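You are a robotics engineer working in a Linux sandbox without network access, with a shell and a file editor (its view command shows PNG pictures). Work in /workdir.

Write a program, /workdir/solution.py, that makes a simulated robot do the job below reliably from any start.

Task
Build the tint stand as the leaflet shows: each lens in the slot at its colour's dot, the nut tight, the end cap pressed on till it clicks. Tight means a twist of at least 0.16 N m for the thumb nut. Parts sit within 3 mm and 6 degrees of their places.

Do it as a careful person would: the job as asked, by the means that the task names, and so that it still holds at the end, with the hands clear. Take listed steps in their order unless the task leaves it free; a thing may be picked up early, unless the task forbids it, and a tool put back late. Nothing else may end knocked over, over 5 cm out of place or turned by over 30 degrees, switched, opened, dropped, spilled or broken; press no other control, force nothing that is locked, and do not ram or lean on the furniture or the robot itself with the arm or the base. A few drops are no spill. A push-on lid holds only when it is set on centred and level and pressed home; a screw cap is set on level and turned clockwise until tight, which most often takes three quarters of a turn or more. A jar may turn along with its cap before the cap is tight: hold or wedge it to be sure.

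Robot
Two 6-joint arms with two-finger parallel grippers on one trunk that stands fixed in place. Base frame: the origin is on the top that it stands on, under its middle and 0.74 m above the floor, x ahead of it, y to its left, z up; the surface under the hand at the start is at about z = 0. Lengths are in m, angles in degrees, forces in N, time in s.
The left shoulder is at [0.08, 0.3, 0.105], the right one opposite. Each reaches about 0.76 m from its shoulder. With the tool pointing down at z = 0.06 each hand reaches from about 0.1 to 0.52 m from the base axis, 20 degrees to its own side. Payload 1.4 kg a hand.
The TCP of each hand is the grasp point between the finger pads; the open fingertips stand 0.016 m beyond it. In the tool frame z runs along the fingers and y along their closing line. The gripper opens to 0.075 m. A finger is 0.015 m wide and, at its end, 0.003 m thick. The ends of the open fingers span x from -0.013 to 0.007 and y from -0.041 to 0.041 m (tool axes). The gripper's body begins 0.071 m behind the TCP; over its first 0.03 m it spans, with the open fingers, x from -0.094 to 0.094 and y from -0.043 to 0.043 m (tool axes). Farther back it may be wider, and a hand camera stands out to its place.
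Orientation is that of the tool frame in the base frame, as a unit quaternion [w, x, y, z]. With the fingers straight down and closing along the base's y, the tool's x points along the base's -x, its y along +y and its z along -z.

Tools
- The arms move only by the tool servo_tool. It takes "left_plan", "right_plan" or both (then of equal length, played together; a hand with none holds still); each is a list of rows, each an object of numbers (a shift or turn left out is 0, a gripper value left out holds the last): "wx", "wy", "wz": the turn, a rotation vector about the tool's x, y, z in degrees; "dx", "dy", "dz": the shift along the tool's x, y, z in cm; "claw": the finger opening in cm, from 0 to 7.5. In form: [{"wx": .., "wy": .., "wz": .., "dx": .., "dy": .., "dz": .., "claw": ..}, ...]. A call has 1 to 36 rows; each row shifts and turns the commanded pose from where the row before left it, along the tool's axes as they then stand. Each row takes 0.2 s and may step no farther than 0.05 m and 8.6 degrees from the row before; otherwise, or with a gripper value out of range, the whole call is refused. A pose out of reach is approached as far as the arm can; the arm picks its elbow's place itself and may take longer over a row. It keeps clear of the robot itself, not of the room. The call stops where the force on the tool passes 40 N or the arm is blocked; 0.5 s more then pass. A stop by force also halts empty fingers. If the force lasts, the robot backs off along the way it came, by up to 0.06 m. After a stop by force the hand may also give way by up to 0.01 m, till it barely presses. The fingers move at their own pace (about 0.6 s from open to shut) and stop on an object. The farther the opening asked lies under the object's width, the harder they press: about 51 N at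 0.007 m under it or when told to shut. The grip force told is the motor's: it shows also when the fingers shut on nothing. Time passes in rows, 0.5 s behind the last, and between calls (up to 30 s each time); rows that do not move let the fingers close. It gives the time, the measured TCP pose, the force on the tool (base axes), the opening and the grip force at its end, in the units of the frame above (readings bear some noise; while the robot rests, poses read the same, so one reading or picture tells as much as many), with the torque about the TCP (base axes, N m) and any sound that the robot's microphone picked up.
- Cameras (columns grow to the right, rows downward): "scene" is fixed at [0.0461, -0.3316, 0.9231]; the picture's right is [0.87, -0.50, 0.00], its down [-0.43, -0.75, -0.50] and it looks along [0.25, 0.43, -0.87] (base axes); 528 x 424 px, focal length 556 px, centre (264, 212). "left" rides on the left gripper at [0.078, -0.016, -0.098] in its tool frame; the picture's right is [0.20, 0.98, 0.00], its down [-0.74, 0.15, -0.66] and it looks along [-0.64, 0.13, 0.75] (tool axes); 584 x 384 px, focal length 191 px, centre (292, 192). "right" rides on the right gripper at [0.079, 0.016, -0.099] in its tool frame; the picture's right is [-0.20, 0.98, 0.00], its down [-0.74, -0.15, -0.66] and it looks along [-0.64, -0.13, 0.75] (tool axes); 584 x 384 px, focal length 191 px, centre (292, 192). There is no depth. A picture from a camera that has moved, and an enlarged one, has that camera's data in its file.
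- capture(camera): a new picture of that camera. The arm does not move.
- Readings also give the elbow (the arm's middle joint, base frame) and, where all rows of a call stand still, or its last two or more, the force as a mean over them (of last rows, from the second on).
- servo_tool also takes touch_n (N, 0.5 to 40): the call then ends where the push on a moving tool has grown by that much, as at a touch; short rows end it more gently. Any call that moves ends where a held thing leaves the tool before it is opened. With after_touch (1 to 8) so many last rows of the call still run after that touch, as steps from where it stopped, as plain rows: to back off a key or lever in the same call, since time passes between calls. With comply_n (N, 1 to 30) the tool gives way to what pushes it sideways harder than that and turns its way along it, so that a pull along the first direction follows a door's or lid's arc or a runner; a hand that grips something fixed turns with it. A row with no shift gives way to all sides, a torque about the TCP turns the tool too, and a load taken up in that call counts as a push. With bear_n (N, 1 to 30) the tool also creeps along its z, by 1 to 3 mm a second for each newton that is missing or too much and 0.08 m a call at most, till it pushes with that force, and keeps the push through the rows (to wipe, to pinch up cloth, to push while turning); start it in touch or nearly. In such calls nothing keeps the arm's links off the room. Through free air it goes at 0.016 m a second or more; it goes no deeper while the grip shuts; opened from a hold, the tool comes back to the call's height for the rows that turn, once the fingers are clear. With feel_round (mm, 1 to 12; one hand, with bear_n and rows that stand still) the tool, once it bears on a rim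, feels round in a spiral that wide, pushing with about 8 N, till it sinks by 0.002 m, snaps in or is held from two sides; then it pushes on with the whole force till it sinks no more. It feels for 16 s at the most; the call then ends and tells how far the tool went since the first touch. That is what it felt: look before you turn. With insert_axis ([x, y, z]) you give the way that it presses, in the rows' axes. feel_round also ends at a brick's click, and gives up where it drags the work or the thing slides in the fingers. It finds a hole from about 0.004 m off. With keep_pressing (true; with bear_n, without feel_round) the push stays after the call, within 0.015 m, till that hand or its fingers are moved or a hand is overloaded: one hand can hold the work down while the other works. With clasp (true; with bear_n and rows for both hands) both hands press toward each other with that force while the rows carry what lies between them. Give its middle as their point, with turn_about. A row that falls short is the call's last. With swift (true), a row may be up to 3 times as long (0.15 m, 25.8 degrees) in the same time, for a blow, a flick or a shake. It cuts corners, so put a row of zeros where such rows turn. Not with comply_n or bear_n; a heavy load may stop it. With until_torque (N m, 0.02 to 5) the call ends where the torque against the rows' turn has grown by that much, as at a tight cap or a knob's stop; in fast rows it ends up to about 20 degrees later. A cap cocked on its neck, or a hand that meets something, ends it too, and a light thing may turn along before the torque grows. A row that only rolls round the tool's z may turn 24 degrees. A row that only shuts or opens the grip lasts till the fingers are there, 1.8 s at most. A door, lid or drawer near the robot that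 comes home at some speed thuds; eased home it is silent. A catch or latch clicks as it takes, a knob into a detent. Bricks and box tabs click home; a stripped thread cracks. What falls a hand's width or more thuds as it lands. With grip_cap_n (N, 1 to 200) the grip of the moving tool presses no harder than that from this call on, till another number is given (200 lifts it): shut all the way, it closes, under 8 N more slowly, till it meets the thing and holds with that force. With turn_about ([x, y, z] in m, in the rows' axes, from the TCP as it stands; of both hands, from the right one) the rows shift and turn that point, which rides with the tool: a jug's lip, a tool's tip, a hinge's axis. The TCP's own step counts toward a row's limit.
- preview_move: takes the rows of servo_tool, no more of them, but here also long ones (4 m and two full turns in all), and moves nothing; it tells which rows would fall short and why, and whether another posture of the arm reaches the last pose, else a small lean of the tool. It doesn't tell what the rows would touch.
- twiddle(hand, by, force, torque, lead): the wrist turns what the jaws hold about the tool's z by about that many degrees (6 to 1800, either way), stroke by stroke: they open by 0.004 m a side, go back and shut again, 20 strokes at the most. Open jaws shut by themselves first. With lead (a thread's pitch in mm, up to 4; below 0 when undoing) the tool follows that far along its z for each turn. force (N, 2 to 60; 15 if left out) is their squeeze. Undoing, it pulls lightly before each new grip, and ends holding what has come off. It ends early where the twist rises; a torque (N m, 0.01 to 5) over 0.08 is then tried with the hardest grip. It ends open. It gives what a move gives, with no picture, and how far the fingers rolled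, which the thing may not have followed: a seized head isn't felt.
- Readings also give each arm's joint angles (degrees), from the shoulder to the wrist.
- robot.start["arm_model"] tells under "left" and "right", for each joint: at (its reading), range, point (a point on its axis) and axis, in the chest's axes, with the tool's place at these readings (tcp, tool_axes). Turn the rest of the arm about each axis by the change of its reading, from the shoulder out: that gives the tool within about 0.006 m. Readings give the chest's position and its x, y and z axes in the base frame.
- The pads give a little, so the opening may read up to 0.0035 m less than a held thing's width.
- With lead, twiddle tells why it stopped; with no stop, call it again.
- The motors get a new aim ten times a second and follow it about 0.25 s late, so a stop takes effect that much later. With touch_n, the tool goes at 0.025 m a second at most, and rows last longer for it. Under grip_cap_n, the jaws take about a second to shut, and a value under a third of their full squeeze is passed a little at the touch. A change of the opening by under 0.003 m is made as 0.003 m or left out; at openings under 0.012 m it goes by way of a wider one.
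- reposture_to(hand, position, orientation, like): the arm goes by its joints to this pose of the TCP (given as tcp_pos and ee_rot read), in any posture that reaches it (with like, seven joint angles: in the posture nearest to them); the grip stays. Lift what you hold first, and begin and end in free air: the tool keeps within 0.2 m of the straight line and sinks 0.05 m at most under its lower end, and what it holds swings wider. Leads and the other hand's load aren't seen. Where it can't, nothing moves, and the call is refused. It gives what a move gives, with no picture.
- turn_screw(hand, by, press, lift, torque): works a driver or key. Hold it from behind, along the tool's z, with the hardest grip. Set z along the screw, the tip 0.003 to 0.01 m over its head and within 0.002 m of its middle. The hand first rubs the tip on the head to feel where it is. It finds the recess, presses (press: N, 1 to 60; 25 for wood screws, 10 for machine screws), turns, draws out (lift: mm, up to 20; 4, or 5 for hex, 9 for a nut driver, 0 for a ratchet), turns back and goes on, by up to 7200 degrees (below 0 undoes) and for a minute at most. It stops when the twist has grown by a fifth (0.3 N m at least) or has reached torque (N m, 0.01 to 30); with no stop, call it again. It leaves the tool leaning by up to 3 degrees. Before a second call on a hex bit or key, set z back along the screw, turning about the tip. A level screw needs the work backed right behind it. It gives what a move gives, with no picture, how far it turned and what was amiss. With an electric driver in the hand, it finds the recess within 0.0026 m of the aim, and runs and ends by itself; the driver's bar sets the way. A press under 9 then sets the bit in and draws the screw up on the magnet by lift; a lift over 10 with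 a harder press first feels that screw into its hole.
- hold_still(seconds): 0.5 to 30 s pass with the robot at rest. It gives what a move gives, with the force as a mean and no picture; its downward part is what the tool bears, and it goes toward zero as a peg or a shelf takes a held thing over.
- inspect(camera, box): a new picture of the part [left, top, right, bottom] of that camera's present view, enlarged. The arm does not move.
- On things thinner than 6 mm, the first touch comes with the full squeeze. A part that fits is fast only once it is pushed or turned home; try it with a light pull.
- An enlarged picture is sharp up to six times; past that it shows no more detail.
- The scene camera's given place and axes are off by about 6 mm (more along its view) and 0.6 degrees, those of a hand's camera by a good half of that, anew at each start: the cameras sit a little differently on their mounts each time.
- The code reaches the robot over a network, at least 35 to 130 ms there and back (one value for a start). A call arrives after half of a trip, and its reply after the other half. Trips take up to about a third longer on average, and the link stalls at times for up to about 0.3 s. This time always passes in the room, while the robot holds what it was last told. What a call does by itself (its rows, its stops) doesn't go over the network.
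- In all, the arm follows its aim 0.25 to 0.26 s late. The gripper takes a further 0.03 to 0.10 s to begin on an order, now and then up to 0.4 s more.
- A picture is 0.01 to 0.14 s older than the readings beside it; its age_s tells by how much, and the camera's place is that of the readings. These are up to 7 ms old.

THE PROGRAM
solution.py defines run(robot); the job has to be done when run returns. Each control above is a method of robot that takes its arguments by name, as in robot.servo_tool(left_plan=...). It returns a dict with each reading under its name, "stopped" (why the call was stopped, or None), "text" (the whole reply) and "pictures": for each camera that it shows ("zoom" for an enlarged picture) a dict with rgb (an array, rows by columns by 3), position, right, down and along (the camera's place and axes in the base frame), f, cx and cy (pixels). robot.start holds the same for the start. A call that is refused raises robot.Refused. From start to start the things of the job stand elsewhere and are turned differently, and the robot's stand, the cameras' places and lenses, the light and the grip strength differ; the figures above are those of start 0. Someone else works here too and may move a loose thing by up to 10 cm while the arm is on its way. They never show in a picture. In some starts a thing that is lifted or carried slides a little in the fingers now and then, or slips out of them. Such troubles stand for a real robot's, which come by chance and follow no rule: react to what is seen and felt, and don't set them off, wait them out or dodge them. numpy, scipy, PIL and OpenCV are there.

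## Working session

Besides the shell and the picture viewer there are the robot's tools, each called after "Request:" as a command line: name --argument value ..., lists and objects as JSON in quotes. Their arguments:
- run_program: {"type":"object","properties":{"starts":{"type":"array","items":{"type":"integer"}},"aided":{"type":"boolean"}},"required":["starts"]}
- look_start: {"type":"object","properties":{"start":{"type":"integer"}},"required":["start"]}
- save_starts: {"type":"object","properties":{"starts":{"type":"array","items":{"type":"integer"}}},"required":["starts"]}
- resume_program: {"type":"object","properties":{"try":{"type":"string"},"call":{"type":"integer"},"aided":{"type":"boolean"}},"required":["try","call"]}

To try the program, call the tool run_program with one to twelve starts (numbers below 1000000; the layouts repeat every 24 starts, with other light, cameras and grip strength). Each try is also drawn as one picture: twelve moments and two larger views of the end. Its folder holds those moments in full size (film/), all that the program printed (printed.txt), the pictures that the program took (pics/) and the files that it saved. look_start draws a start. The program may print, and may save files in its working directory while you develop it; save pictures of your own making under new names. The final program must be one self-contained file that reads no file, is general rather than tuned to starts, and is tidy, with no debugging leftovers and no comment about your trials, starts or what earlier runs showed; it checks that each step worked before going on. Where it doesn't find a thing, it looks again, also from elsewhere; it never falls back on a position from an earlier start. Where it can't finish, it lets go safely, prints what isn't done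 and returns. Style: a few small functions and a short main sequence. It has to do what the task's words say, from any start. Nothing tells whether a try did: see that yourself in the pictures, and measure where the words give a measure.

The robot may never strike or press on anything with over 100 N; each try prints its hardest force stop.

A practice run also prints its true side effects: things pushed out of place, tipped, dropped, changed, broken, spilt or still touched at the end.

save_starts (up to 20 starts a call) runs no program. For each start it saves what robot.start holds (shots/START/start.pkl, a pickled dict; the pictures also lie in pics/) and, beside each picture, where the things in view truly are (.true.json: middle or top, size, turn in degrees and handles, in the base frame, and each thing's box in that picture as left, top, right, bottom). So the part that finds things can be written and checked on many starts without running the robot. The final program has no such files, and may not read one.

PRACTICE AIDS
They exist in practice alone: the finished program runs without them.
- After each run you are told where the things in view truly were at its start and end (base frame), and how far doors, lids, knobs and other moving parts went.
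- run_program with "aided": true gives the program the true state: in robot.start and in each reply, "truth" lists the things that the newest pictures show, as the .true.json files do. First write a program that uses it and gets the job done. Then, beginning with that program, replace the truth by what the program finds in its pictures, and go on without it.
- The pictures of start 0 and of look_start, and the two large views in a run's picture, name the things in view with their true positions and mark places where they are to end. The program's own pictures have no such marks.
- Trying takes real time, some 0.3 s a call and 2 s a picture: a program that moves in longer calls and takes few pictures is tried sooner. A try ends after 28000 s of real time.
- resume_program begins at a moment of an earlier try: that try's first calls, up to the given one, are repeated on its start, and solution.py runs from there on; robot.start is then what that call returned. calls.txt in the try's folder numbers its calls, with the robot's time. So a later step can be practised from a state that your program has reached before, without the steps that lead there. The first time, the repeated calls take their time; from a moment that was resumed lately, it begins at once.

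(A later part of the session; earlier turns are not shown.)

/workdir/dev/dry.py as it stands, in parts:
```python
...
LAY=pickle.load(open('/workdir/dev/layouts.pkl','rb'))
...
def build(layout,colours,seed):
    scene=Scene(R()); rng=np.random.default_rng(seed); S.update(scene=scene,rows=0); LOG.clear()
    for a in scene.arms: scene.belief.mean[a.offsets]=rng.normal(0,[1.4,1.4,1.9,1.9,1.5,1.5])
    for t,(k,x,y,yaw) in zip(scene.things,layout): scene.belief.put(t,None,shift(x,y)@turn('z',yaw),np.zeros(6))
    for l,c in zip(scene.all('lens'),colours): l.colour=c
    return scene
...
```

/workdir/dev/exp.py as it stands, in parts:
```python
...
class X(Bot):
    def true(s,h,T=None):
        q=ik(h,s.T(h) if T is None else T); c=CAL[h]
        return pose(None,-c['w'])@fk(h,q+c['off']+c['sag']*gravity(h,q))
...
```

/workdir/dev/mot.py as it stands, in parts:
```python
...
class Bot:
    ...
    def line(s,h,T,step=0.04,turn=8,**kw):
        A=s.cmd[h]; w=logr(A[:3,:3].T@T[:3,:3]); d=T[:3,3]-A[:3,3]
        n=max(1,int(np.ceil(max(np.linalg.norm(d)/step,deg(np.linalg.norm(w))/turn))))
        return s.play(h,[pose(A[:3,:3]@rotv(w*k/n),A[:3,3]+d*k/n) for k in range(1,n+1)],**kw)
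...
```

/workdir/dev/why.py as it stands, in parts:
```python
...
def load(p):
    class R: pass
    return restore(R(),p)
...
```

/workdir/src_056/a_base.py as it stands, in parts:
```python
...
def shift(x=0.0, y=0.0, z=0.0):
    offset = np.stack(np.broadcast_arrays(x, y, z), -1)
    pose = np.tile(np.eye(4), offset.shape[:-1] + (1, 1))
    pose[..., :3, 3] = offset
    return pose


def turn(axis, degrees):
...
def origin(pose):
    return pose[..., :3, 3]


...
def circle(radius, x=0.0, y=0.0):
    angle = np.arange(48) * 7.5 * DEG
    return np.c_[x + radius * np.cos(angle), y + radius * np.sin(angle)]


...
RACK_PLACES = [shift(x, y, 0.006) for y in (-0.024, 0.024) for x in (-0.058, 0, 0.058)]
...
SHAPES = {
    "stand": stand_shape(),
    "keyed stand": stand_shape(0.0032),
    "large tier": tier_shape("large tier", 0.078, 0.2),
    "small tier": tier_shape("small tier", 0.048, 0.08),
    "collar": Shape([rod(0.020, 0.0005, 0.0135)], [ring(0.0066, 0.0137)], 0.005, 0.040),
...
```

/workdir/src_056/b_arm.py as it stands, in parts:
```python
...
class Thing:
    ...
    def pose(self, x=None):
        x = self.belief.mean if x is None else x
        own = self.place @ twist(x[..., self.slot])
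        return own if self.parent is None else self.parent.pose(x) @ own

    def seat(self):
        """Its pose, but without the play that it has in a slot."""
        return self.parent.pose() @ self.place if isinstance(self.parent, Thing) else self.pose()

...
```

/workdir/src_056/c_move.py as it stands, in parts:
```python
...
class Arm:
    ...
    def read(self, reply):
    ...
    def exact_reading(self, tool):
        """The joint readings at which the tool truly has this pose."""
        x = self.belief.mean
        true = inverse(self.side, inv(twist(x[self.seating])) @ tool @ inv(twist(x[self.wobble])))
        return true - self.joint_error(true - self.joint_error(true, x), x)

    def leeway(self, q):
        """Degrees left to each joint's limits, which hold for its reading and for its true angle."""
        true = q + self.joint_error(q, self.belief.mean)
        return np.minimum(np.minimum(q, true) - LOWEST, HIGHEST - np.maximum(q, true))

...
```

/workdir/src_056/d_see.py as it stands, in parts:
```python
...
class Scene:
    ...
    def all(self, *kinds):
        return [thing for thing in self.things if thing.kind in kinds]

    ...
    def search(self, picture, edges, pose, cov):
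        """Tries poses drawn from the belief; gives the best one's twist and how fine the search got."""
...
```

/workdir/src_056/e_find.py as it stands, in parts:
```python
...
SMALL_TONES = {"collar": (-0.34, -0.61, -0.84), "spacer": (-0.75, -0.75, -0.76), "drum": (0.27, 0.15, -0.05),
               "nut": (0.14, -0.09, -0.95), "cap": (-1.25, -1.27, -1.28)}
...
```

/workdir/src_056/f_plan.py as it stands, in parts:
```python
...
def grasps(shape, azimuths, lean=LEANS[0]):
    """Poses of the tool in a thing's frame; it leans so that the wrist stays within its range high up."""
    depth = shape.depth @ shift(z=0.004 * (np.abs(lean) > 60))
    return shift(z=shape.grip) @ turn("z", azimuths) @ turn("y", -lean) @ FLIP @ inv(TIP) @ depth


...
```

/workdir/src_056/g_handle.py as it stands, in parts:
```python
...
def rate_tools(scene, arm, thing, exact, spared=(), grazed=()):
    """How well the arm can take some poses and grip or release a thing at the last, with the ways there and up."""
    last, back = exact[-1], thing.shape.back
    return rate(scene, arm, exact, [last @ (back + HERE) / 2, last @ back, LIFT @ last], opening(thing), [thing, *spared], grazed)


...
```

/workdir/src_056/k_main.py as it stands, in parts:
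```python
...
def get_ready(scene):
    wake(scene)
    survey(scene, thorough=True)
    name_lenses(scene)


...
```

```bash
cd /workdir; grep 'fit .* rack' runs/056_start14/log.txt | tail -4 | cut -c1-150; echo == 15; grep -E 'station|stand at' runs/056_start15/log.txt | cut -c1-150; sed -n '/DONE yellow/,/^\[423 /p' runs/056_start15/log.txt | grep -vE '  fit|park' | cut -c1-170 | head -20; echo == 20; grep -E 'fit .* (nut|cap|leaflet) 0.[6-9]' runs/056_start20/log.txt | tail -5 | cut -c1-150;  grep -E 'station|stand at' runs/056_start20/log.txt | cut -c1-150; echo == 22;  grep -E 'station|stand at|fit .* collar 0.[6-9]' runs/056_start22/log.txt | cut -c1-150 | head -20
```

```text
[1031 1880s]   fit right rack 0.85 [ 0. -0.  0. -0.  0.  0.] [ 0.463  -0.2932 -0.0007] 83
[1035 1884s]   fit right rack 0.46 [ 2.2 -0.7 -0.   0.  -0.   4.4] [ 0.4471  0.1159 -0.    ] 44
[1036 1884s]   fit right rack 0.16 [-11.2  -3.2   0.   -0.   -0.   -0.8] [0.3935 0.0654 0.    ] 39
[1041 1894s]   fit right rack 0.06 [-4.5 -9.9 -0.  -0.  -0.   1.5] [ 0.5463 -0.3938 -0.    ] 62
== 15
[52 96s] station [ 0.225 -0.01 ] -0.019182250585241506 []
[94 170s] stand at [ 0.2372 -0.0095  0.0001] -73.97315226234709
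[135 233s] stand at [ 0.2282 -0.0087  0.0001] -85.80689986599245
[351 610s] DONE yellow lens real 570 [ 0.2246 -0.0098  0.0003] -82.77835228489083
[351 610s] pick_anyhow pink lens
[351 610s] anyhow [np.float64(-5.1), np.float64(-2.9), np.float64(-inf), np.float64(-inf)] [-0.0139  0.      0.0504  0.      2.3736  0.    ]
[351 610s] pick left pink lens
[363 627s] hand_over pink lens
[363 627s] handing left 0.042 [ 0.0017 -0.01    0.023  -0.9161  0.5463  1.3084] [-30.9794 -19.3248 104.2567  27.021  -30.2106  21.2417] -0.3714270665496908
[366 640s] pick right pink lens
[379 664s] hand_over pink lens
[379 664s] handing right 0.004 [-0.008   0.      0.0533  0.      2.6354  0.    ] [ 32.4194 -10.6213 113.3951  19.9723  44.0607  51.3329] -2.22168982165311
[381 670s] pick left pink lens
[395 693s] hand_over pink lens
[395 693s] handing left 0.042 [-0.     -0.01    0.0228 -0.7486  0.7486  1.438 ] [-41.5602 -26.695  109.1534  16.1681 -14.293   36.446 ] 0.28881661523447577
[397 698s] pick right pink lens
[409 725s] hand_over pink lens
[409 725s] handing right 0.004 [-0.0016  0.      0.0546  0.      2.8972  0.    ] [ 41.537  -19.4972 125.5309 -11.2383  38.7773  48.5797] -2.2389089837432596
[411 730s] pick left pink lens
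== 20
[52 78s]   fit right cap 0.63 [ 0.5 -9.7 -0.   0.  -0.   0. ] [ 0.3275 -0.3338 -0.    ] 0
[53 78s]   fit right cap 0.99 [ 0.5 -0.6  0.  -0.   0.   0. ] [ 0.3965 -0.4782  0.    ] 0
[53 78s]   fit right cap 0.99 [ 0.5 -0.6  0.  -0.   0.   0. ] [ 0.3965 -0.4782  0.    ] 0
[64 100s]   fit right nut 0.99 [-1.7 -0.1  0.  -0.   0.   0. ] [ 0.1357 -0.3236  0.    ] 0
[64 100s]   fit right nut 0.99 [-1.7 -0.1  0.  -0.   0.   0. ] [ 0.1357 -0.3236  0.    ] 0
[65 106s] station [0.24 0.  ] 0.05060762071440783 ['spacer']
[121 222s] station [0.24 0.  ] 0.049606214679450866 []
[163 293s] stand at [0.2405 0.0009 0.    ] -172.91962666170872
[208 385s] stand at [ 0.2423 -0.0022  0.    ] 89.32235529903137
== 22
[24 30s]   fit left collar 0.97 [-1.1 -1.1  0.  -0.  -0.   0. ] [ 0.1185 -0.0237  0.    ] 0
[24 30s]   fit left collar 0.97 [-1.1 -1.1  0.  -0.  -0.   0. ] [ 0.1184 -0.0237  0.    ] 0
[39 55s]   fit left collar 0.88 [-0.5  0.2 -0.  -0.   0.   0. ] [ 0.2405  0.5062 -0.    ] 0
[53 95s] station [ 0.225 -0.03 ] -0.0009096202925082675 ['collar', 'nut']
[273 504s]   fit right collar 0.7 [ -0.   -9.8  -2.3 -78.8   0.    0. ] [ 0.1241 -0.4829  0.02  ] -141
[273 504s]   fit right collar 0.73 [ -0.   -4.3  -6.  -49.5   0.    0. ] [ 0.1242 -0.4832  0.02  ] -125
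[273 504s]   fit right collar 0.73 [ -0.    2.4  -6.4 -19.6   0.   -0. ] [ 0.1245 -0.4834  0.02  ] -110
[273 504s]   fit right collar 0.66 [-0.   1.  -7.9  0.6  0.   0. ] [ 0.1322 -0.4879  0.02  ] -90
[273 504s]   fit right collar 0.63 [ -0.    2.    4.8 -59.4  -0.    0. ] [ 0.136  -0.4739  0.02  ] -120
[273 504s]   fit right collar 0.65 [ -0.   -5.    6.5 -19.4  -0.   -0. ] [ 0.129  -0.4703  0.02  ] -110
[273 504s]   fit right collar 0.71 [ 0.   1.3  7.1  0.3 -0.   0. ] [ 0.1345 -0.4734  0.02  ] -90
[273 504s]   fit right collar 0.71 [ 0.  -3.6  5.  30.3 -0.  -0. ] [ 0.1291 -0.4733  0.02  ] -75
[273 504s]   fit right collar 0.73 [ 0.  -3.2  1.1 60.4 -0.   0. ] [ 0.1267 -0.473   0.02  ] -60
[340 636s]   fit right collar 0.7 [ -0.   -3.9  -3.6 -86.9  -0.    0. ] [ 0.3485 -0.4789  0.02  ] -137
[340 636s]   fit right collar 0.65 [  0.    0.4  -1.5 -58.   -0.    0. ] [ 0.3455 -0.4789  0.02  ] -121
[340 636s]   fit right collar 0.7 [ -0.    3.7   0.8 -27.4  -0.    0. ] [ 0.3443 -0.4794  0.02  ] -106
[340 636s]   fit right collar 0.61 [-0.   2.7  0.7  0.4 -0.   0. ] [ 0.3408 -0.4766  0.02  ] -90
[415 774s]   fit right collar 0.66 [  0.    2.4 -10.6  32.5   0.    0. ] [ 0.1283 -0.4901  0.02  ] -76
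[415 774s]   fit right collar 0.6 [-0.  -0.2  1.7 60.7 -0.1  0. ] [ 0.1261 -0.4761  0.02  ] 120
[415 774s]   fit right collar 0.72 [  0.    4.7  -2.8 -88.2   0.    0. ] [ 0.1313 -0.4784  0.02  ] 44
```

Request:
look_start --start 17

```text
time: 0.0
left_tcp_pos: [0.3009, 0.2415, 0.1334]
left_ee_rot: [0.002, 0.005, 1.0, -0.004]
left_wrist_force: [0.0, -0.1, 0.3]
left_ft_torque: [-0.01, 0.0, -0.01]
left_grip_width: 0.0751
left_finger_force: 0.1
left_joint angles: [11.4, 3.8, 0.0, 98.7, 77.2, 89.6, 10.8]
left_elbow: [0.097, 0.2929, 0.3679]
right_tcp_pos: [0.1571, -0.5373, 0.1309]
right_ee_rot: [-0.006, 0.005, 1.0, 0.001]
right_wrist_force: [0.8, -0.6, 0.3]
right_ft_torque: [0.02, 0.03, 0.05]
right_grip_width: 0.0751
right_finger_force: 0.0
right_joint angles: [-59.0, 1.3, 0.0, 102.0, 77.1, 90.5, -58.4]
right_elbow: [0.073, -0.3219, 0.369]
chest position: [0.0001, -0.0, 0.1051]
chest axes: [[1.0, 0.0, 0.0], [0.0, 1.0, 0.0], [0.0, 0.0, 1.0]]
pictures: runs/057_start17/pics/000_scene.png, runs/057_start17/pics/000_right.png, runs/057_start17/pics/000_left.png
```

```bash
cd /workdir; python3 - <<'E'
import cv2,numpy as np
a=[cv2.imread('runs/057_start17/pics/000_%s.png'%n) for n in('scene','left','right')]
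a=[cv2.resize(i,(int(i.shape[1]*424/i.shape[0]),424)) for i in a]
cv2.imwrite('tmp.png',np.hstack(a))
E
python3 - <<'E'
import pickle; L=pickle.load(open('/workdir/dev/layouts.pkl','rb')); print(type(L)); print(L[0])
E
for k in 12 13 14 15 16 18 19 20 21 22 23; do grep -E 'fit .* leaflet 0.[5-9]' runs/056_start$k/log.txt | tail -1 | sed -E 's/.*\] \[/[/' ; done
```

```text
<class 'dict'>
([['large tier', 0.157, 0.471, 24], ['small tier', 0.119, 0.084, -25], ['rack', 0.449, -0.138, 91], ['rack', 0.413, 0.38, 114], ['stand', 0.302, 0.169, 53], ['leaflet', 0.529, 0.098, -3], ['collar', 0.227, 0.034, -15], ['spacer', 0.308, -0.094, -38], ['spacer', 0.137, -0.138, 0], ['drum', 0.462, 0.149, 0], ['nut', 0.335, -0.185, 0], ['cap', 0.301, -0.281, 0]], ['red', 'brown', 'teal', 'purple', 'yellow', 'grey', 'grey', 'green', 'pink', 'orange', 'brown', 'blue'])
[ 0.5195 -0.0528  0.0009] -2
[ 0.5311 -0.0435  0.0001] -2
[ 0.5472 -0.1743 -0.0001] 2
[ 0.5491 -0.0616  0.0038] 1
[0.5174 0.0284 0.0001] -1
[ 0.5185 -0.1686 -0.0001] -3
[ 0.5507 -0.0203  0.0033] 1
```

View /workdir/tmp.png

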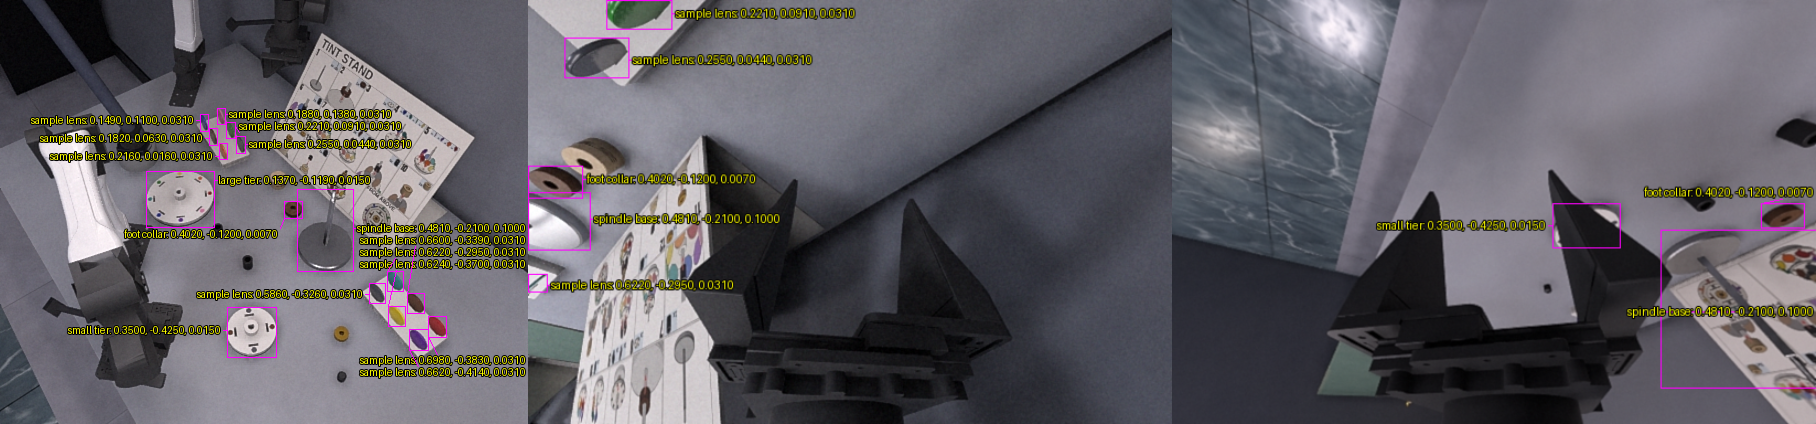

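Request:
save_starts --starts '[12,13,14,15,16,17,18,19,20,21,22,23]'

```text
shots/12: start.pkl, pics/000_scene.true.json, pics/000_right.true.json, pics/000_left.true.json
shots/13: start.pkl, pics/000_scene.true.json, pics/000_right.true.json, pics/000_left.true.json
shots/14: start.pkl, pics/000_scene.true.json, pics/000_right.true.json, pics/000_left.true.json
shots/15: start.pkl, pics/000_scene.true.json, pics/000_right.true.json, pics/000_left.true.json
shots/16: start.pkl, pics/000_scene.true.json, pics/000_right.true.json, pics/000_left.true.json
shots/17: start.pkl, pics/000_scene.true.json, pics/000_right.true.json, pics/000_left.true.json
shots/18: start.pkl, pics/000_scene.true.json, pics/000_right.true.json, pics/000_left.true.json
shots/19: start.pkl, pics/000_scene.true.json, pics/000_right.true.json, pics/000_left.true.json
shots/20: start.pkl, pics/000_scene.true.json, pics/000_right.true.json, pics/000_left.true.json
shots/21: start.pkl, pics/000_scene.true.json, pics/000_right.true.json, pics/000_left.true.json
shots/22: start.pkl, pics/000_scene.true.json, pics/000_right.true.json, pics/000_left.true.json
shots/23: start.pkl, pics/000_scene.true.json, pics/000_right.true.json, pics/000_left.true.json
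```

```bash
cd /workdir; python3 - <<'E'
import json,pickle,re,sys,cv2,numpy as np
sys.path.insert(0,'dev'); from tint import *
L=pickle.load(open('dev/layouts.pkl','rb'))
cols=['red','orange','yellow','green','teal','blue','purple','pink','grey','brown','grey','brown']
for k in range(12,24):
    T=json.load(open(f'shots/{k}/pics/000_scene.true.json')); T=T if isinstance(T,list) else T.get('things',T)
    if k==12: print(T[0])
    log=open(f'runs/056_start{k}/log.txt').read().split('\n')
    end=next((i for i,l in enumerate(log) if '] station' in l),len(log)); got={}; small=[]
    for i,l in enumerate(log[:end]):
        m=re.search(r'fit \w+ ([a-z ]+) ([\d.]+) \[.*\] \[ *([-\d.]+) +([-\d.]+) .*\] (-?\d+)',l)
        if not m: continue
        kind,q,x,y,yaw=m.group(1),*map(float,m.groups()[1:])
        if kind=='leaflet' and q>.57: got[kind]=[kind,x,y,yaw]
        if '] small' in log[i-1] and kind in SMALL_TONES and q>.6 and all(np.hypot(x-s[1],y-s[2])>.02 for s in small): small.append([kind,x,y,0])
    print(k,got,len([t for t in T if 'lens' in t['name']]),[t['name'] for t in T if 'lens' not in t['name']],small)
    L[('raw',k)]=(T,got,small)
pickle.dump({k:v for k,v in L.items() if isinstance(k,tuple)},open('dev/raw.pkl','wb'))
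# top views of the scene camera
tops=[]
for k in (17,14,15,22,0,6):
    S=pickle.load(open(f'shots/{k}/start.pkl','rb'))['pictures']['scene']
    X,Y=np.meshgrid(np.linspace(1.0,-.2,300),np.linspace(1,-1,500),indexing='ij'); P=np.dstack([X,Y,0*X])-S['position']
    d=P@S['along']; u=P@S['right']/d*S['f']+S['cx']; v=P@S['down']/d*S['f']+S['cy']
    im=cv2.remap(S['rgb'],u.astype('f'),v.astype('f'),1)[...,::-1].copy()
    for x in np.arange(0,1,.2): cv2.line(im,(0,int((1-x)*250)),(12,int((1-x)*250)),(0,255,255))
    cv2.circle(im,(250,250),3,(0,0,255),-1); cv2.putText(im,str(k),(20,20),0,.7,(0,255,255),2); tops.append(im)
cv2.imwrite('tmp.png',np.vstack([np.hstack(tops[:3]),np.hstack(tops[3:])]))
E
```

```text
{'name': 'spindle base', 'centre': [0.238, -0.004, 0.1], 'size': [0.12, 0.12, 0.199], 'yaw': 91.0, 'tilt': 0, 'foot_top_z': [0.0, 0.199], 'box': [256, 191, 315, 281]}
12 {'leaflet': ['leaflet', 0.5195, -0.0528, -2.0]} 12 ['spindle base', 'foot collar', 'large tier', 'small tier'] [['collar', 0.385, -0.1135, 0], ['collar', 0.3594, -0.0047, 0], ['nut', 0.1057, -0.1535, 0], ['cap', 0.2168, -0.3116, 0], ['spacer', 0.4726, -0.2191, 0], ['spacer', 0.5002, -0.3536, 0]]
13 {'leaflet': ['leaflet', 0.5311, -0.0435, -2.0]} 12 ['spindle base', 'foot collar', 'large tier', 'small tier'] [['spacer', 0.4464, 0.072, 0], ['collar', 0.2006, -0.0635, 0], ['collar', 0.4739, -0.1043, 0], ['spacer', 0.5023, -0.297, 0], ['cap', 0.4206, -0.3851, 0], ['nut', 0.1787, -0.3016, 0]]
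14 {'leaflet': ['leaflet', 0.5472, -0.1743, 2.0]} 12 ['spindle base', 'foot collar', 'large tier', 'small tier'] [['spacer', 0.4041, -0.1716, 0], ['drum', 0.4371, -0.019, 0], ['collar', 0.3441, -0.2821, 0], ['nut', 0.2463, -0.2725, 0], ['spacer', 0.4826, -0.1774, 0], ['collar', 0.4027, 0.0254, 0], ['collar', 0.3147, -0.2571, 0], ['cap', 0.29, -0.4169, 0]]
15 {'leaflet': ['leaflet', 0.5264, 0.2746, -4.0]} 12 ['spindle base', 'foot collar', 'large tier', 'small tier'] [['collar', 0.4645, 0.2307, 0], ['cap', 0.3201, 0.0294, 0], ['spacer', 0.43, 0.3079, 0], ['drum', 0.4068, 0.3781, 0], ['nut', 0.2674, 0.1597, 0], ['spacer', 0.2209, 0.1879, 0]]
16 {'leaflet': ['leaflet', 0.5491, -0.0616, 1.0]} 12 ['spindle base', 'foot collar', 'large tier', 'small tier'] [['collar', 0.4554, -0.0499, 0], ['collar', 0.3762, 0.1301, 0], ['nut', 0.2964, -0.2716, 0], ['spacer', 0.5087, -0.3513, 0], ['spacer', 0.2763, -0.396, 0]]
17 {} 12 ['spindle base', 'foot collar', 'large tier', 'small tier'] []
18 {'leaflet': ['leaflet', 0.5174, 0.0284, -1.0]} 12 ['spindle base', 'large tier', 'small tier', 'tier spacer'] [['collar', 0.3149, 0.2116, 0], ['cap', 0.2555, -0.2971, 0], ['collar', 0.2576, -0.2033, 0], ['collar', 0.2967, 0.3799, 0], ['spacer', 0.4066, -0.3661, 0], ['spacer', 0.3613, -0.4145, 0], ['nut', 0.1795, -0.2957, 0]]
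19 {'leaflet': ['leaflet', 0.5185, -0.1686, -3.0]} 12 ['spindle base', 'foot collar', 'large tier', 'small tier'] [['spacer', 0.284, -0.3251, 0], ['collar', 0.4339, -0.2483, 0], ['nut', 0.3478, -0.2359, 0], ['drum', 0.2421, -0.2297, 0], ['spacer', 0.4148, -0.5844, 0], ['cap', 0.2929, -0.3655, 0]]
20 {'leaflet': ['leaflet', 0.5507, -0.0203, 1.0]} 12 ['spindle base', 'foot collar', 'large tier', 'small tier'] [['spacer', 0.2216, -0.0153, 0], ['drum', 0.3856, -0.2132, 0], ['spacer', 0.4986, -0.4988, 0], ['collar', 0.3259, -0.3333, 0], ['cap', 0.3965, -0.4782, 0], ['nut', 0.1357, -0.3236, 0]]
21 {'leaflet': ['leaflet', 0.5258, 0.1193, -4.0]} 12 ['spindle base', 'foot collar', 'large tier', 'small tier'] [['nut', 0.2384, -0.1954, 0], ['cap', 0.1799, -0.2105, 0], ['collar', 0.2674, 0.4118, 0], ['collar', 0.5719, -0.2253, 0], ['spacer', 0.3077, -0.3189, 0], ['spacer', 0.3458, -0.3665, 0]]
22 {'leaflet': ['leaflet', 0.5103, 0.1449, -4.0]} 12 ['spindle base', 'large tier', 'small tier', 'tier spacer'] [['spacer', 0.4096, 0.2914, 0], ['collar', 0.1184, -0.0237, 0], ['spacer', 0.3468, -0.217, 0], ['cap', 0.1162, -0.1811, 0], ['nut', 0.3162, 0.0309, 0], ['drum', 0.2414, 0.5039, 0]]
23 {'leaflet': ['leaflet', 0.528, -0.0545, 1.0]} 12 ['spindle base', 'foot collar', 'large tier', 'small tier'] [['spacer', 0.4994, -0.0807, 0], ['collar', 0.4109, -0.0721, 0], ['spacer', 0.139, 0.0112, 0], ['collar', 0.446, -0.4032, 0], ['nut', 0.3226, -0.3293, 0], ['cap', 0.1783, -0.4267, 0]]
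```

View /workdir/tmp.png

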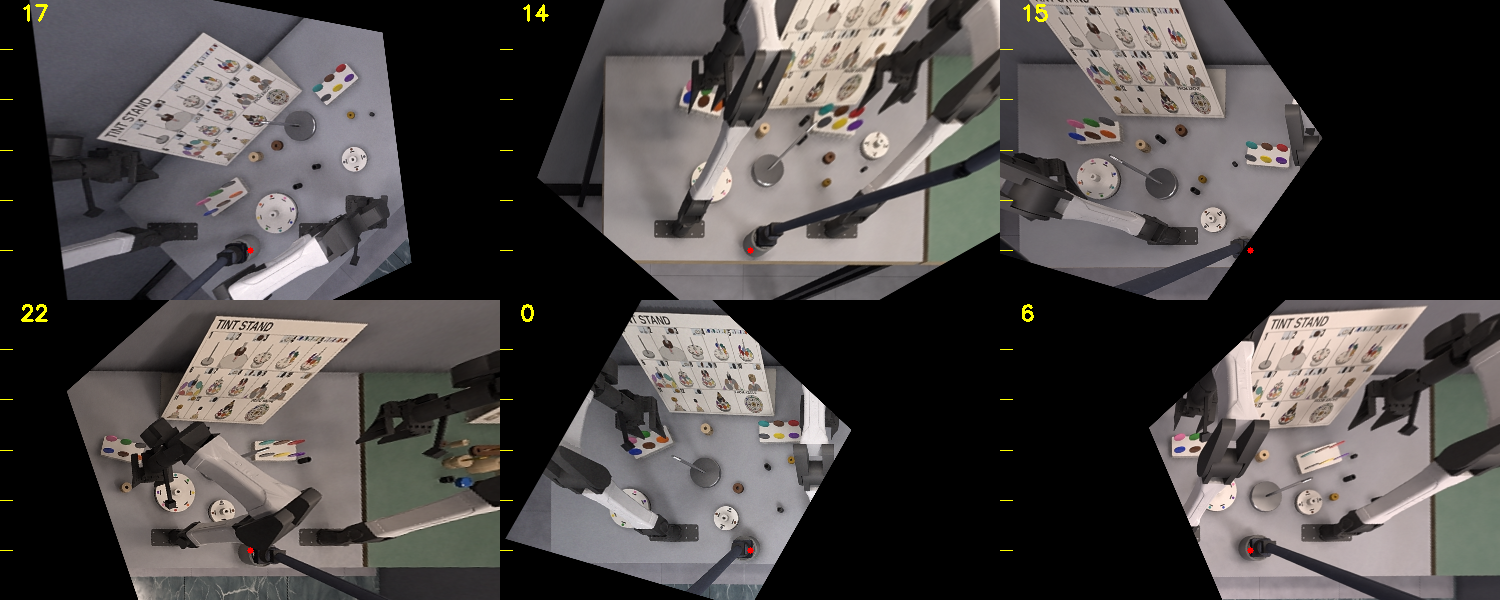

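```bash
cd /workdir; cat > dev/lay2.py <<'E'
import json,pickle,re,sys,numpy as np
sys.path.insert(0,'/workdir/dev'); from tint import *
L=pickle.load(open('dev/layouts.pkl','rb')); RAW=pickle.load(open('dev/raw.pkl','rb'))
cols=['red','orange','yellow','green','teal','blue','purple','pink','grey','brown','grey','brown']
for k in range(12,24):
    T,got,_=RAW[('raw',k)]; small=[]
    log=open(f'runs/056_start{k}/log.txt').read().split('\n')
    end=next((i for i,l in enumerate(log) if '] station' in l),len(log))
    for i,l in enumerate(log[:end]):
        m=re.search(r'\] small \[.*\] (\{.*\})',l)
        if m:
            d=eval(m.group(1)); kind=max(d,key=d.get)[0]
            f=re.search(r'fit \w+ ([a-z ]+) ([\d.]+) \[.*\] \[ *([-\d.]+) +([-\d.]+) ',log[i+1])
            if max(d.values())>.55 and f and f.group(1)==kind: small.append([kind,float(f.group(3)),float(f.group(4)),0])
    if k==17:
        got={'leaflet':['leaflet',.49,-.065,46]}
        small=[['collar',.402,-.12,0],['drum',.36,-.025,0],['spacer',.25,-.19,0],['spacer',.33,-.265,0],['nut',.53,-.40,0],['cap',.535,-.485,0]]
    small.sort(key=lambda s:list(SMALL_TONES).index(s[0]))
    g=lambda n:next(t for t in T if t['name']==n)
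    lens=[(c,np.array(t['centre'][:2]),t['yaw']) for c,t in zip(cols,[t for t in T if 'lens' in t['name']])]
    racks,colours=[],[]
    for idx in (0,2,4,6,8,11),(1,3,5,7,9,10):
        c=np.mean([lens[i][1] for i in idx],0); yaw=lens[idx[0]][2]; racks.append(['rack',*c.round(3).tolist(),yaw])
        for p in RACK_PLACES:
            w=origin(shift(*c)@turn('z',yaw)@p)[:2]; i=min(idx,key=lambda i:norm(lens[i][1]-w)); assert norm(lens[i][1]-w)<.005; colours.append(lens[i][0])
    big=lambda kind,n:[kind,*g(n)['centre'][:2],g(n)['yaw']-90]
    L[k]=([big('large tier','large tier'),big('small tier','small tier'),*racks,big('stand','spindle base'),got['leaflet'],*small],colours)
    print(k,racks,[s[:3] for s in small])
pickle.dump(L,open('dev/layouts.pkl','wb'))
print([ (k,[r[1:] for r in L[k][0][2:4]]) for k in range(12)])
E
python3 dev/lay2.py
```

```text
12 [['rack', 0.397, -0.234, -66.0], ['rack', 0.445, 0.284, -94.0]] [['collar', 0.3594, -0.0047], ['spacer', 0.4726, -0.2191], ['spacer', 0.5002, -0.3536], ['drum', 0.3847, -0.0988], ['nut', 0.1057, -0.1535], ['cap', 0.2168, -0.3116]]
13 [['rack', 0.391, -0.234, -55.0], ['rack', 0.408, 0.224, -86.0]] [['collar', 0.2005, -0.0635], ['spacer', 0.4464, 0.072], ['spacer', 0.5023, -0.297], ['drum', 0.4695, -0.0965], ['nut', 0.1787, -0.3016], ['cap', 0.4206, -0.3851]]
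14 [['rack', 0.462, -0.287, -96.0], ['rack', 0.546, 0.227, -105.0]] [['collar', 0.3442, -0.2821], ['collar', 0.2141, -0.2546], ['spacer', 0.4041, -0.1716], ['spacer', 0.4826, -0.1774], ['drum', 0.4371, -0.019], ['nut', 0.2463, -0.2725], ['cap', 0.29, -0.4169]]
15 [['rack', 0.368, -0.084, -95.0], ['rack', 0.456, 0.572, -85.0]] [['collar', 0.4645, 0.2307], ['spacer', 0.43, 0.3079], ['spacer', 0.2209, 0.1879], ['drum', 0.4068, 0.3781], ['nut', 0.2674, 0.1597], ['cap', 0.3201, 0.0294]]
16 [['rack', 0.425, -0.218, -94.0], ['rack', 0.486, 0.313, -125.0]] [['collar', 0.3762, 0.1301], ['spacer', 0.5087, -0.3513], ['spacer', 0.2763, -0.396], ['drum', 0.4533, -0.0365], ['nut', 0.2964, -0.2716], ['cap', 0.3617, -0.3198]]
17 [['rack', 0.642, -0.355, -49.0], ['rack', 0.202, 0.077, -55.0]] [['collar', 0.402, -0.12], ['spacer', 0.25, -0.19], ['spacer', 0.33, -0.265], ['drum', 0.36, -0.025], ['nut', 0.53, -0.4], ['cap', 0.535, -0.485]]
18 [['rack', 0.498, -0.285, -101.0], ['rack', 0.445, 0.266, -91.0]] [['collar', 0.2576, -0.2033], ['spacer', 0.4066, -0.3661], ['spacer', 0.3613, -0.4145], ['drum', 0.2973, 0.3812], ['nut', 0.1795, -0.2957], ['cap', 0.2555, -0.2971]]
19 [['rack', 0.463, -0.378, -87.0], ['rack', 0.391, 0.205, -95.0]] [['collar', 0.4339, -0.2483], ['spacer', 0.284, -0.3251], ['spacer', 0.4148, -0.5844], ['drum', 0.2421, -0.2297], ['nut', 0.3478, -0.2359], ['cap', 0.2929, -0.3655]]
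20 [['rack', 0.526, -0.361, -84.0], ['rack', 0.456, 0.256, -92.0]] [['collar', 0.3259, -0.3333], ['spacer', 0.2216, -0.0153], ['spacer', 0.4986, -0.4988], ['drum', 0.3856, -0.2132], ['nut', 0.1357, -0.3236], ['cap', 0.3965, -0.4782]]
21 [['rack', 0.458, -0.222, -91.0], ['rack', 0.431, 0.372, -92.0]] [['collar', 0.5719, -0.2253], ['spacer', 0.3077, -0.3189], ['spacer', 0.3458, -0.3665], ['drum', 0.2681, 0.4123], ['nut', 0.2384, -0.1954], ['cap', 0.1799, -0.2105]]
22 [['rack', 0.407, -0.092, -90.0], ['rack', 0.409, 0.519, -103.0]] [['collar', 0.1184, -0.0237], ['spacer', 0.4096, 0.2914], ['spacer', 0.3468, -0.217], ['drum', 0.2414, 0.5039], ['nut', 0.3162, 0.0309], ['cap', 0.1162, -0.1811]]
23 [['rack', 0.412, -0.212, -100.0], ['rack', 0.43, 0.217, -77.0]] [['collar', 0.446, -0.4032], ['spacer', 0.4994, -0.0807], ['spacer', 0.139, 0.0112], ['drum', 0.4083, -0.0593], ['nut', 0.3226, -0.3293], ['cap', 0.1783, -0.4267]]
[(0, [[0.449, -0.138, 91], [0.413, 0.38, 114]]), (1, [[0.457, 0.097, 94], [0.463, -0.344, 67]]), (2, [[0.423, 0.457, 87], [0.475, -0.075, 88]]), (3, [[0.423, 0.304, 90], [0.509, -0.3, 105]]), (4, [[0.447, 0.215, 80], [0.472, -0.273, 89]]), (5, [[0.471, 0.143, 90], [0.462, -0.4, 121]]), (6, [[0.351, -0.26, 107], [0.408, 0.233, 90]]), (7, [[0.442, 0.248, 79], [0.419, -0.321, 75]]), (8, [[0.488, -0.025, 102], [0.392, 0.522, 64]]), (9, [[0.423, 0.22, 90], [0.416, -0.384, 91]]), (10, [[0.427, -0.125, 87], [0.394, 0.395, 88]]), (11, [[0.468, 0.297, 76], [0.42, -0.31, 89]])]
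```

```bash
cd /workdir; python3 - <<'E'
import pickle; L=pickle.load(open('dev/layouts.pkl','rb')); L[14]=([t for t in L[14][0] if t[:2]!=['collar',0.2141]],L[14][1]); pickle.dump(L,open('dev/layouts.pkl','wb'))
E
cat > dev/reach.py <<'E'
import sys; sys.path.insert(0,'/workdir/dev')
from dry import *
leans=np.array([-40,-28,-14,0,14,28,42,54,65,75])
G=grasps(SHAPES['lens'],0,leans)
for k in map(int,sys.argv[1:]):
    scene=build(*LAY[k],k)
    for a in scene.arms: scene.belief.mean[a.offsets]=0
    tint.get_ready(scene); print('layout',k)
    for lens in scene.all('lens'):
        row=[]
        for arm in scene.arms:
            t=lens.seat()@turn('z',np.array([0,180]))[:,None]@G
            sc=rate_tools(scene,arm,lens,[t.reshape(-1,4,4)],[lens.parent]).reshape(2,-1).max(0)
            lee=arm.leeway(arm.exact_reading(t)).min(-1).max(0)
            row.append(' '.join(('%3d'%l if s>-np.inf else '  x' if l>3 else '  .') for s,l in zip(sc,lee)))
        print('%-7s'%lens.colour,origin(lens.pose())[:2],'|'.join(row))
E
python3 dev/reach.py 14 15 17 20
```

```text
layout 14
grey    [ 0.444 -0.227]   .   .   .   .   .   .   .   .   x   x|  x  30  24  19  24  28  30   x   x   .
yellow  [ 0.438 -0.284]   .   .   .   .   .   .   .   .   .   x| 22  24  24  22  23  23  21   x   .   .
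purple  [ 0.432 -0.342]   .   .   .   .   .   .   .   .   .   .| 14  18  21  22  21  18  11   .   .   .
teal    [ 0.492 -0.232]   .   .   .   .   .   .   .   .   .   x|  x  24  21  16  18  22  24   x   x   x
brown   [ 0.486 -0.29 ]   .   .   .   .   .   .   .   .   .   .| 17  19  19  17  17  17  15  10   .   .
red     [ 0.48  -0.347]   .   .   .   .   .   .   .   .   .   .|  8  12  15  16  16  13   7   .   .   .
blue    [0.538 0.289]   x  17  13   7   8  13  16   x   x   .|  .   .   .   .   .   .   .   .   .   .
brown   [0.523 0.233]   9  11  11   9   9   9   7   .   .   .|  .   .   .   .   .   .   .   .   x   x
orange  [0.508 0.177]   .   3   7   8   7   4   .   .   .   .|  .   .   .   .   .   .   .   x   x   x
pink    [0.584 0.277]   .   .   .   .   .   .   .   .   .   .|  .   .   .   .   .   .   .   .   .   .
green   [0.569 0.221]   .   .   .   .   .   .   .   .   .   .|  .   .   .   .   .   .   .   .   .   x
grey    [0.554 0.165]   .   .   .   .   .   .   .   .   .   .|  .   .   .   .   .   .   .   .   x   x
layout 15
grey    [ 0.349 -0.024]   .   .   .   8  25  41  54  43   x   x|  .   .   .  15  31  46  56   x   x   x
yellow  [ 0.344 -0.082]   .   .   .   .   x  39  57  47   x   x|  3   .   7  21  33  45  52  40   x   x
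purple  [ 0.339 -0.14 ]   .   .   .   .   .   x  56   x   x   x| 18  13  14  24  34  42  49  36   x   x
teal    [ 0.397 -0.028]   .   .   .   .  18  34  50  41   x   x|  .   .   .   8  26  41  54   x   x   x
brown   [ 0.392 -0.086]   .   .   .   .   .  31  51  45   x   x|  7   5   .  16  29  41  51  39   x   x
red     [ 0.387 -0.144]   .   .   .   .   .   x  44   x   x   x| 20  15  10  21  30  38  46  35   x   x
blue    [0.427 0.628]   .   .   .   .   x  29  45   x   x   x|  .   .   .   .   .   .   .   .   .   .
brown   [0.432 0.57 ]  12  10   6   .  18  30  41  37   x   x|  .   .   .   .   .   .   .   .   .   .
orange  [0.437 0.512]  22  19  14  11  21  29  36  34   x   x|  .   .   .   .   .   .   .   .   .   .
pink    [0.475 0.632]   x   4   .   .   .   x  35   x   x   x|  .   .   .   .   .   .   .   .   .   .
green   [0.48  0.574]  13  12   8   x   .  20  33  36   x   x|  .   .   .   .   .   .   .   .   .   .
grey    [0.485 0.516]  23  20  16   9  11  21  28  33   x   x|  .   .   .   .   .   .   .   .   .   .
layout 17
grey    [ 0.586 -0.327]   .   .   .   .   .   .   .   .   .   .|  .   .   .   .   .   x   x   x   x   x
yellow  [ 0.624 -0.371]   .   .   .   .   .   .   .   .   .   .|  .   .   .   .   .   .  35  48   x   x
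purple  [ 0.662 -0.415]   .   .   .   .   .   .   .   .   .   .|  .   .   .   .   .   .   .   x   x   x
teal    [ 0.622 -0.295]   .   .   .   .   .   .   .   .   .   .|  .   .   .   .   .   .  29   x   x   x
brown   [ 0.66  -0.339]   .   .   .   .   .   .   .   .   .   .|  .   .   .   .   .   .   .   x   x   x
red     [ 0.698 -0.383]   .   .   .   .   .   .   .   .   .   .|  .   .   .   .   .   .   .   x   x   x
blue    [0.149 0.111]   .   5  17  28  38   x   x   x   .   .|  .   .   .   x  27  42  53   x   x   x
brown   [0.182 0.063]   .   .  12  27  41  39  25   x   .   .| 10   7   5  18  30  41  50  38   x   x
orange  [0.216 0.016]   .   .   x  23  40  49  34   x   x   .| 23  18  12  22  31  38  44  35   x   x
pink    [0.188 0.138]   .   5  17  28   x   x   x   x   .   .|  .   .   .   .   x  36  50   x   x   x
green   [0.222 0.091]   .   .  12  27  41  38  24   x   .   .| 12  10   6   x  24  36  46  37   x   x
grey    [0.255 0.043]   .   .   5  23  40  49  33   x   x   .| 24  20  14  17  26  33  40  34   x   x
layout 20
grey    [ 0.496 -0.306]   .   .   .   .   .   .   .   .   .   .| 14  16  17  15  15  15  13   7   .   .
yellow  [ 0.502 -0.364]   .   .   .   .   .   .   .   .   .   .| 23  22  19  14  16  20  21  21   x   x
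purple  [ 0.508 -0.421]   .   .   .   .   .   .   .   .   .   .|  x  21  17  12  14  22  29   x   x   x
teal    [ 0.544 -0.301]   .   .   .   .   .   .   .   .   .   .|  x   6   6   x   x   4   .   .   .   .
brown   [ 0.55  -0.358]   .   .   .   .   .   .   .   .   .   .|  x  12   9   .   .   8  11   x   x   .
red     [ 0.556 -0.416]   .   .   .   .   .   .   .   .   .   .|  x  17   9   .   .   x  18   x   x   x
blue    [0.434 0.315]  18  21  23  22  22  21  16   x   .   .|  .   .   .   .   .   .   .   .   .   x
brown   [0.432 0.257]  18  22  23  22  22  21  16   x   .   .|  .   .   .   .   .   .   .   .   x   x
orange  [0.43  0.199]   x  28  26  21  24  26  26   x   x   .|  .   .   .   .   .   .   .   x   x   x
pink    [0.482 0.313]   x  16  17  17  17  15  11   x   .   .|  .   .   .   .   .   .   .   .   .   .
green   [0.48  0.255]  13  16  17  17  17  15  11   x   .   .|  .   .   .   .   .   .   .   .   x   x
grey    [0.478 0.197]   x  22  20  16  18  20  20   x   x   .|  .   .   .   .   .   .   .   x   x   x
```

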